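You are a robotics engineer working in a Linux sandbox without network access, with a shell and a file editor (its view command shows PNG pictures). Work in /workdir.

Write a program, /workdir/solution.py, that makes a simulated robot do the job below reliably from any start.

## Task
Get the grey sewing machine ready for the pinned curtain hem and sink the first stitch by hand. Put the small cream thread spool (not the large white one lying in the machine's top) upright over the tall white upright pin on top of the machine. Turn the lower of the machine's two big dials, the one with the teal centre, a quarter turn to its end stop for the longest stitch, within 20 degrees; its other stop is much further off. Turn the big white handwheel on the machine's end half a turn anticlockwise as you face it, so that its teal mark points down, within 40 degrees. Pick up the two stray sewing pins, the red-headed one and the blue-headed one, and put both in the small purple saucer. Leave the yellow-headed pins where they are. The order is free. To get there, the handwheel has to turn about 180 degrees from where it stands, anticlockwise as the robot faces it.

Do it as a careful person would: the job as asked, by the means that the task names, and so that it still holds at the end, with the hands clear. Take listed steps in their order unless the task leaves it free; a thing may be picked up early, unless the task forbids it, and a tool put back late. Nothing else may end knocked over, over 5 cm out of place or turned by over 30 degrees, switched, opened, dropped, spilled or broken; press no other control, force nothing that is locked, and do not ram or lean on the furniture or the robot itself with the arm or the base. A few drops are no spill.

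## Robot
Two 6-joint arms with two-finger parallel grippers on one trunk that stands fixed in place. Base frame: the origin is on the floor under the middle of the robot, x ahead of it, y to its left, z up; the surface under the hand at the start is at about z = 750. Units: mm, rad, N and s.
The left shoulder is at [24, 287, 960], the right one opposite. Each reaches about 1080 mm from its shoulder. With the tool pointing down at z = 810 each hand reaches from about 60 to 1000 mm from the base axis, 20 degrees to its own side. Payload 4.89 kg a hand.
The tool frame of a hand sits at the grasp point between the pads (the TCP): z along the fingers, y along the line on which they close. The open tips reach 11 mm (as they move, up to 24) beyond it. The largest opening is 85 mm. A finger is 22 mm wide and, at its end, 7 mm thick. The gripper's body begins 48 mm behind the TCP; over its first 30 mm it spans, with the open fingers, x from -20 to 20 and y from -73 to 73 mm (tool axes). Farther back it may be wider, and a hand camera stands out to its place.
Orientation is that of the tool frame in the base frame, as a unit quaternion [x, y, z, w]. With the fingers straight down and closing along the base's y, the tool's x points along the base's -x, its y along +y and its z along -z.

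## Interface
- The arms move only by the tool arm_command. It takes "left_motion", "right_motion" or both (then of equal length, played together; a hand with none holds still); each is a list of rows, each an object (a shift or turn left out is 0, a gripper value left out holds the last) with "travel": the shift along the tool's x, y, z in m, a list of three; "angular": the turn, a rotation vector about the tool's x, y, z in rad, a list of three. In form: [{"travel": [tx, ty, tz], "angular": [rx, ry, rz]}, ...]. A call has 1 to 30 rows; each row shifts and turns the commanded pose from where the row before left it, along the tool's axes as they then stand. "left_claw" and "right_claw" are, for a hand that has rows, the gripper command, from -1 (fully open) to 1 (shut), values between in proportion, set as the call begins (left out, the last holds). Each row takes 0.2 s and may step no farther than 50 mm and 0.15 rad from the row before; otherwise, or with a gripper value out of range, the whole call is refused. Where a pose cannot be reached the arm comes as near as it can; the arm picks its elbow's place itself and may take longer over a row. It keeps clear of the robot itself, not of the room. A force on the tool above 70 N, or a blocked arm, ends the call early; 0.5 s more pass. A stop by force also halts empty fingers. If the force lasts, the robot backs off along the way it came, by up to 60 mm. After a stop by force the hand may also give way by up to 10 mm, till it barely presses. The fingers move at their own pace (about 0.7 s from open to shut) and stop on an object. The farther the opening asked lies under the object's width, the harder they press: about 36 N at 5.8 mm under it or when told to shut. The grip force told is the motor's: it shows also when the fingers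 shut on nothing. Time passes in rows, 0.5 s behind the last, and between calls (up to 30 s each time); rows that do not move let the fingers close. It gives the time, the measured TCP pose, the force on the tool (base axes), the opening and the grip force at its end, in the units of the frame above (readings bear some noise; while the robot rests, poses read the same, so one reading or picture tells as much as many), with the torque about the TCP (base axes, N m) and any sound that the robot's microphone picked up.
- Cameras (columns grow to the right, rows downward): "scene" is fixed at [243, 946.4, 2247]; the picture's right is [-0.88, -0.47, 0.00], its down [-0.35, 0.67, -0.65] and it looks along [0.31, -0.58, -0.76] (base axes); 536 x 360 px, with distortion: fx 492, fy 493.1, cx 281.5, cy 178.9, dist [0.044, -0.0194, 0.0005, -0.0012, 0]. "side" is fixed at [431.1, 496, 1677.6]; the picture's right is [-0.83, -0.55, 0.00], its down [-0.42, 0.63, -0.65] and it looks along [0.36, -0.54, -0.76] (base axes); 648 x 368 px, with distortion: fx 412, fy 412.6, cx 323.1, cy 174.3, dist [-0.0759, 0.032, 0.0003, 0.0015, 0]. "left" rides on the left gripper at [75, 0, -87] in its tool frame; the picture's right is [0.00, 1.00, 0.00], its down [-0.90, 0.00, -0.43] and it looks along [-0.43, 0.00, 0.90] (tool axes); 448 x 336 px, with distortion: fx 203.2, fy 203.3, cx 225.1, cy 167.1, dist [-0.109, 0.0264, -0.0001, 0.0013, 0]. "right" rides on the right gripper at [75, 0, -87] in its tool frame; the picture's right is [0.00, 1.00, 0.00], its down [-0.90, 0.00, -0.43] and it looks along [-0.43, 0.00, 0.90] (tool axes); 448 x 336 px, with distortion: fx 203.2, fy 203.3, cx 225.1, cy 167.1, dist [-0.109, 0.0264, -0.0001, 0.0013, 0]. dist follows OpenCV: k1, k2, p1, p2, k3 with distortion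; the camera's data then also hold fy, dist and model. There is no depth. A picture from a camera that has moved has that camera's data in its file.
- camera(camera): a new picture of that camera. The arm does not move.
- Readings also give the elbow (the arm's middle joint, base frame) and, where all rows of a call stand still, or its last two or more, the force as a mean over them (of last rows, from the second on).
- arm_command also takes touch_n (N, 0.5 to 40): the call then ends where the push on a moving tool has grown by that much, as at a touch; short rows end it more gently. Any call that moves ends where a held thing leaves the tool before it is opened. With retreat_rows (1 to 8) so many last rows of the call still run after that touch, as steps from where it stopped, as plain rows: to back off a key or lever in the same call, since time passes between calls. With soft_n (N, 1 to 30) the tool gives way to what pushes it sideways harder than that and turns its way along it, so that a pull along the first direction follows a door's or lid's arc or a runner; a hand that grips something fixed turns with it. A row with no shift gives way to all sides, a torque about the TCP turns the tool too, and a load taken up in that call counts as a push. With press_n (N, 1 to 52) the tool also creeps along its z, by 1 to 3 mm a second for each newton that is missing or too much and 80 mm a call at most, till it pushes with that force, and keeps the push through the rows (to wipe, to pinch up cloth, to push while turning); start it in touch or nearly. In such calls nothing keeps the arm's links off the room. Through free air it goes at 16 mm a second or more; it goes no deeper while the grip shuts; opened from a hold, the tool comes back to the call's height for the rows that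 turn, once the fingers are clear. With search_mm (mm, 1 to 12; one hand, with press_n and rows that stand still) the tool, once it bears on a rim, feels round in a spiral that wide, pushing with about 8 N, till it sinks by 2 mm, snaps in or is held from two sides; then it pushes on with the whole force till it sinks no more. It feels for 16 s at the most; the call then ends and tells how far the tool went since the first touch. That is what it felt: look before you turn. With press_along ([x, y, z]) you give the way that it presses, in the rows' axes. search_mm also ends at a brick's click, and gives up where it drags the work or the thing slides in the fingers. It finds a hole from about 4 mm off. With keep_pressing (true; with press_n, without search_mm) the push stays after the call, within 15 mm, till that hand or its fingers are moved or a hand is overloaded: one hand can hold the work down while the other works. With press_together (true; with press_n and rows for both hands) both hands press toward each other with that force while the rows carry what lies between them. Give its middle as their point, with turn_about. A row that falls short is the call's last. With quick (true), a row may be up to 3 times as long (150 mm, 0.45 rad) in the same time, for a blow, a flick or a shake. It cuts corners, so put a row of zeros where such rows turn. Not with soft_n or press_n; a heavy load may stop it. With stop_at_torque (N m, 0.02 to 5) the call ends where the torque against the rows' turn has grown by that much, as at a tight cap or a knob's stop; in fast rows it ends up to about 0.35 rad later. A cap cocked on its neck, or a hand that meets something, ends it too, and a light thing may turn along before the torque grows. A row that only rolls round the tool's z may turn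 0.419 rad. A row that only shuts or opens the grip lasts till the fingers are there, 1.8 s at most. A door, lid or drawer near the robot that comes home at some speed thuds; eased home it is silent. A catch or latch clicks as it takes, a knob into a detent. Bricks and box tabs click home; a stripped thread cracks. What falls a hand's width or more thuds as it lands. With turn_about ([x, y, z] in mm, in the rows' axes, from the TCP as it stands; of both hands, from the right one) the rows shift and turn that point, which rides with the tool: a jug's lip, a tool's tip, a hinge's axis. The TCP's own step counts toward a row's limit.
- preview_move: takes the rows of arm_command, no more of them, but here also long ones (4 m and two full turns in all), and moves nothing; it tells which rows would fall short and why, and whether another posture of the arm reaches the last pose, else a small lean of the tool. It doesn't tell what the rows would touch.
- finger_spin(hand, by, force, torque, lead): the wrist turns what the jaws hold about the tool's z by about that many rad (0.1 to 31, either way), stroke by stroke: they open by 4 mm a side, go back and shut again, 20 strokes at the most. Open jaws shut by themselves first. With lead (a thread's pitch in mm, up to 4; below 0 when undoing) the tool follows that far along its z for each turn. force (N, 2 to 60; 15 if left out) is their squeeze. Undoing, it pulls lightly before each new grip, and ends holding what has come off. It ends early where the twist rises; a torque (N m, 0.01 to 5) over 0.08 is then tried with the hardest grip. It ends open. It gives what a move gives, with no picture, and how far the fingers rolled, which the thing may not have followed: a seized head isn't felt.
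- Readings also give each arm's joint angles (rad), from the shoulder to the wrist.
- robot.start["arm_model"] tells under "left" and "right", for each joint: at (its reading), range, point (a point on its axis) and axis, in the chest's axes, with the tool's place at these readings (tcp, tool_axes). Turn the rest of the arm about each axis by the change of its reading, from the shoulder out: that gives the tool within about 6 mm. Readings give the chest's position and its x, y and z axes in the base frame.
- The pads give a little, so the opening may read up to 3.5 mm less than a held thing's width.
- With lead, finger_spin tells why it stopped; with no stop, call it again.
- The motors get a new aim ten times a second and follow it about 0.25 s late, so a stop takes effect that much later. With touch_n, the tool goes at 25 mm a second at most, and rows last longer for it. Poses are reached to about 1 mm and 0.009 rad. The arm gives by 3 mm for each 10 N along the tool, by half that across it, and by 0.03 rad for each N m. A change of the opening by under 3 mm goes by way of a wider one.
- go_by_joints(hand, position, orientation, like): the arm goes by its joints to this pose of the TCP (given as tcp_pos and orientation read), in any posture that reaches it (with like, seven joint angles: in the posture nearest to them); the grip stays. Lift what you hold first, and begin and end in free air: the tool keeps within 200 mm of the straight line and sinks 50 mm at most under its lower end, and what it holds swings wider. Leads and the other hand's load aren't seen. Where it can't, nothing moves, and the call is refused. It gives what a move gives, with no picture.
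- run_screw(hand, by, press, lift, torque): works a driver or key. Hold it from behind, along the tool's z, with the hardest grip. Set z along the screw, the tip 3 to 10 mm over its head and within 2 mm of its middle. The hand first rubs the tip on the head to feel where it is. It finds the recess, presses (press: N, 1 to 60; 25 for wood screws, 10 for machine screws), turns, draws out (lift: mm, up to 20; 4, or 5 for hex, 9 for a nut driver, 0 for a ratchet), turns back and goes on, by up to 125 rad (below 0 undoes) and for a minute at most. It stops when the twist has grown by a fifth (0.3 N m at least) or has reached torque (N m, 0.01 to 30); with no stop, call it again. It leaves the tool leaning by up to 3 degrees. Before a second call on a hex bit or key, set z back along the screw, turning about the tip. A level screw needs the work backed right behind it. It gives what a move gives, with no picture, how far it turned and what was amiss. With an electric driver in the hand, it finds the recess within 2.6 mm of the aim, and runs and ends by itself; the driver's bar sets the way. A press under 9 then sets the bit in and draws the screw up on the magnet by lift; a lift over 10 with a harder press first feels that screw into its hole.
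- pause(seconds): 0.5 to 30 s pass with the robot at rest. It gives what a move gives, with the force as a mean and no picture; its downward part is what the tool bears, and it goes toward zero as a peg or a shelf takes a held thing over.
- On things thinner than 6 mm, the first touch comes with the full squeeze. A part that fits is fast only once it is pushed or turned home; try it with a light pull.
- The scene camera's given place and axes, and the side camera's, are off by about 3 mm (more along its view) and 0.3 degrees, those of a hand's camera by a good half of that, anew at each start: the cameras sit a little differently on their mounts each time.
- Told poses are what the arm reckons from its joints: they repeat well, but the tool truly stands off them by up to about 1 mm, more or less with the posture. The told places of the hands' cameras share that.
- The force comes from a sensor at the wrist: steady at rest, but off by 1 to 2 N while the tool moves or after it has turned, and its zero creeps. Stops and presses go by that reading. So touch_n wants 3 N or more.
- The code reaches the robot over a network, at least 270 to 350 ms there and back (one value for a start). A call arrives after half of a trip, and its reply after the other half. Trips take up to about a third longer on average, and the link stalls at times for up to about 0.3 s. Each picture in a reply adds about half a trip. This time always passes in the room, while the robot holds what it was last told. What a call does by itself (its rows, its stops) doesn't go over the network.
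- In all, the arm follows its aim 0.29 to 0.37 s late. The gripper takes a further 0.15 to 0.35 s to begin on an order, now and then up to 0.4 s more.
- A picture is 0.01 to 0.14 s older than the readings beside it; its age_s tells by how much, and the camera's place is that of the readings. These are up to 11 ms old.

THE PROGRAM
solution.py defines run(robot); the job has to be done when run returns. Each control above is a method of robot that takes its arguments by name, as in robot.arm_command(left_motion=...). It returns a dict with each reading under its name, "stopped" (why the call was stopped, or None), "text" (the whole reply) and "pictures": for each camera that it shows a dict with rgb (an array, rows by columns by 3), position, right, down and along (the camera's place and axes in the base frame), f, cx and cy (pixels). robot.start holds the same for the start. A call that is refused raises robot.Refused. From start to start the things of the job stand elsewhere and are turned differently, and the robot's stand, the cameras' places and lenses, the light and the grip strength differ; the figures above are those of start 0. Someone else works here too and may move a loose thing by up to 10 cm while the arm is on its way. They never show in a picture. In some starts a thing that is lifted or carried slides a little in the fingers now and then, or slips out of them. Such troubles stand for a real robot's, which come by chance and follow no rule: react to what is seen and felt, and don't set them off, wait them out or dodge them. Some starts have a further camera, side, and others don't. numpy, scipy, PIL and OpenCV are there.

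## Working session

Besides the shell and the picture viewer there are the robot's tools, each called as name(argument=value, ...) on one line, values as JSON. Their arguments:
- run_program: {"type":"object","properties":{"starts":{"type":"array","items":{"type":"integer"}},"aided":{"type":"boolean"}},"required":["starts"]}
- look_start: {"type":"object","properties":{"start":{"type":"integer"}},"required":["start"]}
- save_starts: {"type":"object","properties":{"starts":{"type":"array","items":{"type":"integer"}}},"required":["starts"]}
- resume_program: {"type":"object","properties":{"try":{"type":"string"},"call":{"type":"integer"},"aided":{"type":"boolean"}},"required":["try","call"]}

Start 0 reads:
clock: 0.0
left_tcp_pos: [439.8, 177.0, 1248.4]
left_orientation: [-0.001, 1.0, 0.0, 0.0]
left_force: [0.0, 0.0, 0.0]
left_torque: [0.0, 0.0, 0.0]
left_width: 85.2
left_gripper_force: 0.0
left_joint angles: [0.267, -0.108, 0.0, 1.401, 1.292, 1.571, 0.269]
left_elbow: [13.0, 425.0, 1381.9]
right_tcp_pos: [404.8, -246.3, 1280.1]
right_orientation: [0.0, 1.0, 0.0, 0.0]
right_force: [0.0, 0.0, 0.0]
right_torque: [0.0, 0.0, 0.0]
right_width: 85.2
right_gripper_force: 0.0
right_joint angles: [0.112, -0.239, 0.0, 1.421, 1.182, 1.571, 0.112]
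right_elbow: [-40.8, -424.1, 1373.1]
chest position: [0.0, 0.0, 960.1]
chest axes: [[1.0, 0.0004, 0.0], [-0.0004, 1.0, 0.0], [0.0, 0.0, 1.0]]
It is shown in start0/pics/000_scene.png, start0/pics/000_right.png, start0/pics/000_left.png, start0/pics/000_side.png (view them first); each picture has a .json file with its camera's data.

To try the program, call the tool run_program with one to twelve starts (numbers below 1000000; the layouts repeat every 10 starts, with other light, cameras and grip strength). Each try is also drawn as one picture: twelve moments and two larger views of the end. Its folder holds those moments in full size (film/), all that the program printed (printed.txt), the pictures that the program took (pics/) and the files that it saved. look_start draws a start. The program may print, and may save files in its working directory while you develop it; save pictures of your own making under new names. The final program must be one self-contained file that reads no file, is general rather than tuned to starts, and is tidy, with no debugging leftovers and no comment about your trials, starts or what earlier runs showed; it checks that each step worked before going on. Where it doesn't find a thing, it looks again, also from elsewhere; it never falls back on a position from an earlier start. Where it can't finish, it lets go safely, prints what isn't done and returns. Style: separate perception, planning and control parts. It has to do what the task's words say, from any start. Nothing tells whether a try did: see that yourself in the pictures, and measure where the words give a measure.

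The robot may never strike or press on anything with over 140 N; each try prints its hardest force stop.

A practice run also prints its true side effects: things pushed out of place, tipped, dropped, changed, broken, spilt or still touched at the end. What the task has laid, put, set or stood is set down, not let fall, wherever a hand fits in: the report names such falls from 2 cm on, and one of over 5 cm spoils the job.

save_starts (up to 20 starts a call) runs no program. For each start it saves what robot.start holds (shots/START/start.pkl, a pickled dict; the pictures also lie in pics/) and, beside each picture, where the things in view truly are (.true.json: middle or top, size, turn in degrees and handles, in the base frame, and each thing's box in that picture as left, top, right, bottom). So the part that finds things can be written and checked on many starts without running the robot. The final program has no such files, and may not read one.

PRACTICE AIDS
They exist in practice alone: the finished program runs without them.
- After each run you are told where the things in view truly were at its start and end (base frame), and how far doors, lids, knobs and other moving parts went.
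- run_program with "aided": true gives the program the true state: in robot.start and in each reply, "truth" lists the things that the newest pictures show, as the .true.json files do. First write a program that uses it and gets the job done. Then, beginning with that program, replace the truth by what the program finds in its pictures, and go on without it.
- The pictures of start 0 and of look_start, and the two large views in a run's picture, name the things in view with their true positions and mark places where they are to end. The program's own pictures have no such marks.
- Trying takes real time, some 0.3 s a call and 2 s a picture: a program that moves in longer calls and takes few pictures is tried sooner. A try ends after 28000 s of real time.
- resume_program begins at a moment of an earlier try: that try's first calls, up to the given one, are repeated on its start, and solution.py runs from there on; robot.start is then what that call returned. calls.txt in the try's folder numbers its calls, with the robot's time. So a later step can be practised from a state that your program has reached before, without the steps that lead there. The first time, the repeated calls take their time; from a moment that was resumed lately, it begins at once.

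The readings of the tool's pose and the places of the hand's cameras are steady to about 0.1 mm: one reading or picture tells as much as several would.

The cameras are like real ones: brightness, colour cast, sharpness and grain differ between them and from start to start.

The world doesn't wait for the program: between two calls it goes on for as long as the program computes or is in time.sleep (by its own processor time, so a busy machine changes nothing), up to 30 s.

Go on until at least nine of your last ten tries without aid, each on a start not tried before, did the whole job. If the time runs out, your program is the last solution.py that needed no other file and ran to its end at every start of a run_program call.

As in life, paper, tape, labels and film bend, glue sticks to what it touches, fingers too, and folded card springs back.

```bash
cd /workdir; ls -laR . | head -50; for f in start0/pics/*.json; do echo $f; cat $f; echo; done; nproc; free -g; python3 -c "import cv2, scipy, numpy; print(cv2.__version__, scipy.__version__, numpy.__version__)"
```

```text
.:
total 16
drwxr-xr-x  4 agent agent 4096 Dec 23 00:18 .
drwxr-xr-x 22 root  root  4096 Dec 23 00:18 ..
drwxr-xr-x  2 agent agent 4096 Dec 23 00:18 pics
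drwxr-xr-x  3 agent agent 4096 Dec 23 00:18 start0

./pics:
total 8
drwxr-xr-x 2 agent agent 4096 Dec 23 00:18 .
drwxr-xr-x 4 agent agent 4096 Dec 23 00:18 ..

./start0:
total 12
drwxr-xr-x 3 agent agent 4096 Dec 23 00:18 .
drwxr-xr-x 4 agent agent 4096 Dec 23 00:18 ..
drwxr-xr-x 2 agent agent 4096 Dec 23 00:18 pics

./start0/pics:
total 1024
drwxr-xr-x 2 agent agent   4096 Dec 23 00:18 .
drwxr-xr-x 3 agent agent   4096 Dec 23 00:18 ..
-rw-r--r-- 1 agent agent    268 Jan  1  1970 000_left.json
-rw-r--r-- 1 agent agent 186534 Jan  1  1970 000_left.png
-rw-r--r-- 1 agent agent    272 Jan  1  1970 000_right.json
-rw-r--r-- 1 agent agent 189294 Jan  1  1970 000_right.png
-rw-r--r-- 1 agent agent    275 Jan  1  1970 000_scene.json
-rw-r--r-- 1 agent agent 306398 Jan  1  1970 000_scene.png
-rw-r--r-- 1 agent agent    273 Jan  1  1970 000_side.json
-rw-r--r-- 1 agent agent 334866 Jan  1  1970 000_side.png
start0/pics/000_left.json
{"position": [365.1, 175.9, 1336.3], "right": [-0.0021, 1.0, -0.001], "down": [0.9026, 0.0024, 0.4305], "along": [0.4305, -0.0, -0.9026], "f": 203.2, "cx": 225.1, "cy": 167.1, "fy": 203.3, "dist": [-0.109, 0.0264, -0.0001, 0.0013, 0], "model": "radial", "age_s": 0.09}
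start0/pics/000_right.json
{"position": [330.2, -246.5, 1367.9], "right": [-0.001, 1.0, -0.0002], "down": [0.9024, 0.0009, 0.4308], "along": [0.4308, 0.0003, -0.9024], "f": 203.2, "cx": 225.1, "cy": 167.1, "fy": 203.3, "dist": [-0.109, 0.0264, -0.0001, 0.0013, 0], "model": "radial", "age_s": 0.094}
start0/pics/000_scene.json
{"position": [243.0, 946.4, 2247.0], "right": [-0.8834, -0.4687, 0.0], "down": [-0.3548, 0.6688, -0.6533], "along": [0.3062, -0.5771, -0.7571], "f": 492.0, "cx": 281.5, "cy": 178.9, "fy": 493.1, "dist": [0.044, -0.0194, 0.0005, -0.0012, 0], "model": "radial", "age_s": 0.109}
start0/pics/000_side.json
{"position": [431.1, 496.0, 1677.6], "right": [-0.8329, -0.5534, 0.0], "down": [-0.4193, 0.631, -0.6527], "along": [0.3612, -0.5436, -0.7576], "f": 412.0, "cx": 323.1, "cy": 174.3, "fy": 412.6, "dist": [-0.0759, 0.032, 0.0003, 0.0015, 0], "model": "radial", "age_s": 0.101}
2
               total        used        free      shared  buff/cache   available
Mem:               3           0           3           0           0           3
Swap:              0           0           0
4.12.0 1.16.1 2.3.5
```

View /workdir/start0/pics/000_scene.png

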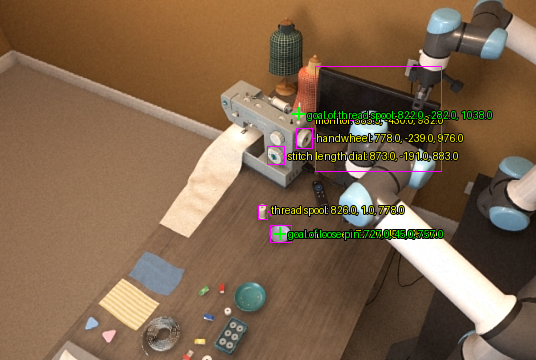

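View /workdir/start0/pics/000_side.png

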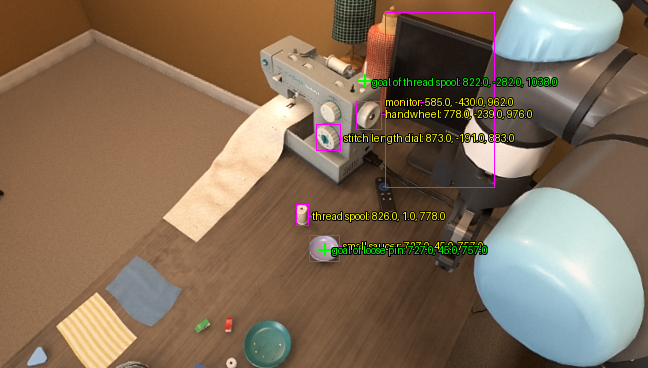

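View /workdir/start0/pics/000_left.png

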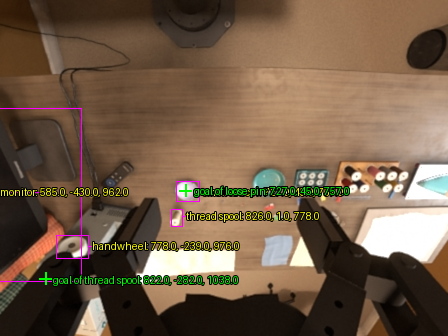

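View /workdir/start0/pics/000_right.png

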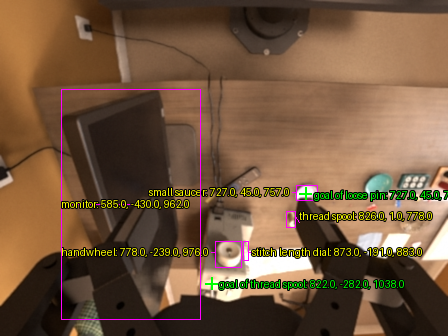

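save_starts(starts=[0,1,2,3,4,5,6,7,8,9,10,11,12,13,14,15,16,17,18,19])

```text
shots/0: start.pkl, pics/000_scene.true.json, pics/000_right.true.json, pics/000_left.true.json, pics/000_side.true.json
shots/1: start.pkl, pics/000_scene.true.json, pics/000_right.true.json, pics/000_left.true.json, pics/000_side.true.json
shots/2: start.pkl, pics/000_scene.true.json, pics/000_right.true.json, pics/000_left.true.json, pics/000_side.true.json
shots/3: start.pkl, pics/000_scene.true.json, pics/000_right.true.json, pics/000_left.true.json, pics/000_side.true.json
shots/4: start.pkl, pics/000_scene.true.json, pics/000_right.true.json, pics/000_left.true.json, pics/000_side.true.json
shots/5: start.pkl, pics/000_scene.true.json, pics/000_right.true.json, pics/000_left.true.json, pics/000_side.true.json
shots/6: start.pkl, pics/000_scene.true.json, pics/000_right.true.json, pics/000_left.true.json, pics/000_side.true.json
shots/7: start.pkl, pics/000_scene.true.json, pics/000_right.true.json, pics/000_left.true.json, pics/000_side.true.json
shots/8: start.pkl, pics/000_scene.true.json, pics/000_right.true.json, pics/000_left.true.json, pics/000_side.true.json
shots/9: start.pkl, pics/000_scene.true.json, pics/000_right.true.json, pics/000_left.true.json, pics/000_side.true.json
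shots/10: start.pkl, pics/000_scene.true.json, pics/000_right.true.json, pics/000_left.true.json, pics/000_side.true.json
shots/11: start.pkl, pics/000_scene.true.json, pics/000_right.true.json, pics/000_left.true.json, pics/000_side.true.json
shots/12: start.pkl, pics/000_scene.true.json, pics/000_right.true.json, pics/000_left.true.json, pics/000_side.true.json
shots/13: start.pkl, pics/000_scene.true.json, pics/000_right.true.json, pics/000_left.true.json, pics/000_side.true.json
shots/14: start.pkl, pics/000_scene.true.json, pics/000_right.true.json, pics/000_left.true.json, pics/000_side.true.json
shots/15: start.pkl, pics/000_scene.true.json, pics/000_right.true.json, pics/000_left.true.json, pics/000_side.true.json
shots/16: start.pkl, pics/000_scene.true.json, pics/000_right.true.json, pics/000_left.true.json, pics/000_side.true.json
shots/17: start.pkl, pics/000_scene.true.json, pics/000_right.true.json, pics/000_left.true.json, pics/000_side.true.json
shots/18: start.pkl, pics/000_scene.true.json, pics/000_right.true.json, pics/000_left.true.json, pics/000_side.true.json
shots/19: start.pkl, pics/000_scene.true.json, pics/000_right.true.json, pics/000_left.true.json, pics/000_side.true.json
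```

```bash
cd /workdir; ls -R shots/0; for f in shots/0/pics/*.true.json; do echo $f; cat $f; echo; done; python3 -c "
import pickle
d=pickle.load(open('shots/0/start.pkl','rb'))
for k,v in d.items():
    if k=='pictures':
        for c,p in v.items(): print(c,{a:(b if a!='rgb' else b.shape) for a,b in p.items()})
    else: print(k,':',v)
"
```

```text
shots/0:
pics
start.pkl

shots/0/pics:
000_left.json
000_left.png
000_left.true.json
000_right.json
000_right.png
000_right.true.json
000_scene.json
000_scene.png
000_scene.true.json
000_side.json
000_side.png
000_side.true.json
shots/0/pics/000_left.true.json
{"time_s": 0.0, "things": [{"name": "thread spool", "centre": [826.0, 1.0, 778.0], "size": [29.0, 29.0, 56.0], "yaw": 138.0, "tilt": 0, "foot_top_z": [750.0, 806.0], "box": [171, 209, 182, 226]}, {"name": "upright spool pin", "top": [822.0, -282.0, 1038.0], "size": [30.0, 30.0], "yaw": 170.0}, {"name": "stitch length dial", "centre": [873.0, -191.0, 883.0], "handles": [[874.0, -189.0, 883.0]], "moves": "turns", "axis": [-0.18, -0.98, 0.0], "pivot": [871.0, -201.0, 883.0], "now": 150.0, "shut_open": [0.0, 240.0]}, {"name": "handwheel", "centre": [778.0, -239.0, 976.0], "handles": [[777.0, -238.0, 976.0]], "moves": "turns", "axis": [-0.98, 0.18, 0.0], "pivot": [792.0, -241.0, 976.0], "now": 0.0, "shut_open": [0.0, 360.0], "box": [56, 235, 88, 258]}, {"name": "small saucer", "centre": [727.0, 45.0, 757.0], "size": [76.0, 74.0, 14.0], "yaw": 98.0, "tilt": 0, "foot_top_z": [750.0, 764.0], "box": [176, 181, 199, 201]}, {"name": "monitor", "centre": [585.0, -430.0, 962.0], "size": [180.0, 442.0, 425.0], "yaw": 90.0, "tilt": 0, "foot_top_z": [750.0, 1175.0], "box": [-3, 108, 81, 281]}]}
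shots/0/pics/000_right.true.json
{"time_s": 0.0, "things": [{"name": "thread spool", "centre": [826.0, 1.0, 778.0], "size": [29.0, 29.0, 56.0], "yaw": 138.0, "tilt": 0, "foot_top_z": [750.0, 806.0], "box": [286, 211, 295, 227]}, {"name": "upright spool pin", "top": [822.0, -282.0, 1038.0], "size": [30.0, 30.0], "yaw": 170.0}, {"name": "stitch length dial", "centre": [873.0, -191.0, 883.0], "handles": [[874.0, -189.0, 883.0]], "moves": "turns", "axis": [-0.18, -0.98, 0.0], "pivot": [871.0, -201.0, 883.0], "now": 150.0, "shut_open": [0.0, 240.0], "box": [243, 241, 248, 260]}, {"name": "handwheel", "centre": [778.0, -239.0, 976.0], "handles": [[777.0, -238.0, 976.0]], "moves": "turns", "axis": [-0.98, 0.18, 0.0], "pivot": [792.0, -241.0, 976.0], "now": 0.0, "shut_open": [0.0, 360.0], "box": [215, 241, 241, 267]}, {"name": "small saucer", "centre": [727.0, 45.0, 757.0], "size": [76.0, 74.0, 14.0], "yaw": 98.0, "tilt": 0, "foot_top_z": [750.0, 764.0], "box": [296, 185, 317, 200]}, {"name": "monitor", "centre": [585.0, -430.0, 962.0], "size": [180.0, 442.0, 425.0], "yaw": 90.0, "tilt": 0, "foot_top_z": [750.0, 1175.0], "box": [61, 89, 200, 319]}]}
shots/0/pics/000_scene.true.json
{"time_s": 0.0, "things": [{"name": "thread spool", "centre": [826.0, 1.0, 778.0], "size": [29.0, 29.0, 56.0], "yaw": 138.0, "tilt": 0, "foot_top_z": [750.0, 806.0], "box": [258, 205, 267, 219]}, {"name": "upright spool pin", "top": [822.0, -282.0, 1038.0], "size": [30.0, 30.0], "yaw": 170.0}, {"name": "stitch length dial", "centre": [873.0, -191.0, 883.0], "handles": [[874.0, -189.0, 883.0]], "moves": "turns", "axis": [-0.18, -0.98, 0.0], "pivot": [871.0, -201.0, 883.0], "now": 150.0, "shut_open": [0.0, 240.0], "box": [267, 146, 284, 164]}, {"name": "handwheel", "centre": [778.0, -239.0, 976.0], "handles":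 [[777.0, -238.0, 976.0]], "moves": "turns", "axis": [-0.98, 0.18, 0.0], "pivot": [792.0, -241.0, 976.0], "now": 0.0, "shut_open": [0.0, 360.0], "box": [296, 128, 312, 148]}, {"name": "small saucer", "centre": [727.0, 45.0, 757.0], "size": [76.0, 74.0, 14.0], "yaw": 98.0, "tilt": 0, "foot_top_z": [750.0, 764.0], "box": [270, 225, 291, 242]}, {"name": "monitor", "centre": [585.0, -430.0, 962.0], "size": [180.0, 442.0, 425.0], "yaw": 90.0, "tilt": 0, "foot_top_z": [750.0, 1175.0], "box": [315, 66, 441, 171]}]}
shots/0/pics/000_side.true.json
{"time_s": 0.0, "things": [{"name": "thread spool", "centre": [826.0, 1.0, 778.0], "size": [29.0, 29.0, 56.0], "yaw": 138.0, "tilt": 0, "foot_top_z": [750.0, 806.0], "box": [296, 204, 308, 225]}, {"name": "upright spool pin", "top": [822.0, -282.0, 1038.0], "size": [30.0, 30.0], "yaw": 170.0}, {"name": "stitch length dial", "centre": [873.0, -191.0, 883.0], "handles": [[874.0, -189.0, 883.0]], "moves": "turns", "axis": [-0.18, -0.98, 0.0], "pivot": [871.0, -201.0, 883.0], "now": 150.0, "shut_open": [0.0, 240.0], "box": [316, 124, 340, 150]}, {"name": "handwheel", "centre": [778.0, -239.0, 976.0], "handles": [[777.0, -238.0, 976.0]], "moves": "turns", "axis": [-0.98, 0.18, 0.0], "pivot": [792.0, -241.0, 976.0], "now": 0.0, "shut_open": [0.0, 360.0], "box": [356, 101, 381, 129]}, {"name": "small saucer", "centre": [727.0, 45.0, 757.0], "size": [76.0, 74.0, 14.0], "yaw": 98.0, "tilt": 0, "foot_top_z": [750.0, 764.0], "box": [309, 235, 339, 261]}, {"name": "monitor", "centre": [585.0, -430.0, 962.0], "size": [180.0, 442.0, 425.0], "yaw": 90.0, "tilt": 0, "foot_top_z": [750.0, 1175.0], "box": [385, 12, 494, 187]}]}
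stopped : None
text : clock: 0.0
left_tcp_pos: [439.8, 177.0, 1248.4]
left_orientation: [-0.001, 1.0, 0.0, 0.0]
left_force: [0.0, 0.0, 0.0]
left_torque: [0.0, 0.0, 0.0]
left_width: 85.2
left_gripper_force: 0.0
left_joint angles: [0.267, -0.108, 0.0, 1.401, 1.292, 1.571, 0.269]
left_elbow: [13.0, 425.0, 1381.9]
right_tcp_pos: [404.8, -246.3, 1280.1]
right_orientation: [0.0, 1.0, 0.0, 0.0]
right_force: [0.0, 0.0, 0.0]
right_torque: [0.0, 0.0, 0.0]
right_width: 85.2
right_gripper_force: 0.0
right_joint angles: [0.112, -0.239, 0.0, 1.421, 1.182, 1.571, 0.112]
right_elbow: [-40.8, -424.1, 1373.1]
chest position: [0.0, 0.0, 960.1]
chest axes: [[1.0, 0.0004, 0.0], [-0.0004, 1.0, 0.0], [0.0, 0.0, 1.0]]
clock : 0.0
left_tcp_pos : [439.8, 177.0, 1248.4]
left_orientation : [-0.001, 1.0, 0.0, 0.0]
left_force : [0.0, 0.0, 0.0]
left_torque : [0.0, 0.0, 0.0]
left_width : 85.2
left_gripper_force : 0.0
left_joint angles : [0.267, -0.108, 0.0, 1.401, 1.292, 1.571, 0.269]
left_elbow : [13.0, 425.0, 1381.9]
right_tcp_pos : [404.8, -246.3, 1280.1]
right_orientation : [0.0, 1.0, 0.0, 0.0]
right_force : [0.0, 0.0, 0.0]
right_torque : [0.0, 0.0, 0.0]
right_width : 85.2
right_gripper_force : 0.0
right_joint angles : [0.112, -0.239, 0.0, 1.421, 1.182, 1.571, 0.112]
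right_elbow : [-40.8, -424.1, 1373.1]
chest position : [0.0, 0.0, 960.1]
chest axes : [[1.0, 0.0004, 0.0], [-0.0004, 1.0, 0.0], [0.0, 0.0, 1.0]]
scene {'position': array([ 243. ,  946.4, 2247. ]), 'right': array([-0.8834, -0.4687,  0.    ]), 'down': array([-0.3548,  0.6688, -0.6533]), 'along': array([ 0.3062, -0.5771, -0.7571]), 'f': 492.0, 'cx': 281.5, 'cy': 178.9, 'fy': 493.1, 'dist': array([ 0.044 , -0.0194,  0.0005, -0.0012,  0.    ]), 'model': 'radial', 'age_s': 0.109, 'rgb': (360, 536, 3)}
right {'position': array([ 330.2, -246.5, 1367.9]), 'right': array([-1.e-03,  1.e+00, -2.e-04]), 'down': array([9.024e-01, 9.000e-04, 4.308e-01]), 'along': array([ 4.308e-01,  3.000e-04, -9.024e-01]), 'f': 203.2, 'cx': 225.1, 'cy': 167.1, 'fy': 203.3, 'dist': array([-1.09e-01,  2.64e-02, -1.00e-04,  1.30e-03,  0.00e+00]), 'model': 'radial', 'age_s': 0.094, 'rgb': (336, 448, 3)}
left {'position': array([ 365.1,  175.9, 1336.3]), 'right': array([-0.0021,  1.    , -0.001 ]), 'down': array([0.9026, 0.0024, 0.4305]), 'along': array([ 0.4305, -0.    , -0.9026]), 'f': 203.2, 'cx': 225.1, 'cy': 167.1, 'fy': 203.3, 'dist': array([-1.09e-01,  2.64e-02, -1.00e-04,  1.30e-03,  0.00e+00]), 'model': 'radial', 'age_s': 0.09, 'rgb': (336, 448, 3)}
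side {'position': array([ 431.1,  496. , 1677.6]), 'right': array([-0.8329, -0.5534,  0.    ]), 'down': array([-0.4193,  0.631 , -0.6527]), 'along': array([ 0.3612, -0.5436, -0.7576]), 'f': 412.0, 'cx': 323.1, 'cy': 174.3, 'fy': 412.6, 'dist': array([-0.0759,  0.032 ,  0.0003,  0.0015,  0.    ]), 'model': 'radial', 'age_s': 0.101, 'rgb': (368, 648, 3)}
arm_model : {'left': {'at': [0.26738, -0.10908, 0.0, 1.4008, 1.29154, 1.5701, 0.26843], 'range': [[-2.96706, 2.96706], [-1.65806, 1.95477], [0.0, 0.0], [0.03491, 2.86234], [-1.15192, 4.76475], [-2.96706, 2.96706], [-3.05433, 3.05433]], 'point': [[60.0, 420.0, 0.0], [23.5, 286.9, 0.0], [23.5, 286.9, 0.0], [13.5, 425.5, 422.5], [377.0, 325.9, 530.4], [343.4, 203.4, 530.4], [439.8, 176.9, 430.4]], 'axis': [[0.0, 0.0, -1.0], [0.2643, 0.9644, 0.0], [0.0, 0.0, 0.0], [0.2643, 0.9644, 0.0], [-0.2643, -0.9644, 0.0], [0.9644, -0.2643, -0.0002], [0.0004, 0.0006, 1.0]], 'slides': [False, False, False, False, False, False, False], 'tcp': [439.8, 176.8, 288.4], 'tool_axes': [[-1.0, -0.001, 0.0004], [-0.001, 1.0, -0.0006], [-0.0004, -0.0006, -1.0]]}, 'right': {'at': [0.11118, -0.23928, 0.0, 1.42, 1.18106, 1.57045, 0.11118], 'range': [[-2.96706, 2.96706], [-1.65806, 1.95477], [0.0, 0.0], [0.03491, 2.86234], [-1.15192, 4.76475], [-2.96706, 2.96706], [-3.05433, 3.05433]], 'point': [[60.0, -420.0, 0.0], [44.7, -282.9, 0.0], [44.7, -282.9, 0.0], [-40.9, -424.2, 412.9], [319.4, -384.0, 562.0], [305.3, -257.8, 562.0], [404.7, -246.7, 462.0]], 'axis': [[0.0, 0.0, 1.0], [-0.1109, 0.9938, 0.0], [0.0, 0.0, 0.0], [-0.1109, 0.9938, 0.0], [0.1109, -0.9938, 0.0], [-0.9938, -0.1109, -0.0005], [0.0004, 0.0004, -1.0]], 'slides': [False, False, False, False, False, False, False], 'tcp': [404.8, -246.6, 320.0], 'tool_axes': [[-1.0, 0.0, -0.0004], [0.0, 1.0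, 0.0004], [0.0004, 0.0004, -1.0]]}}
```

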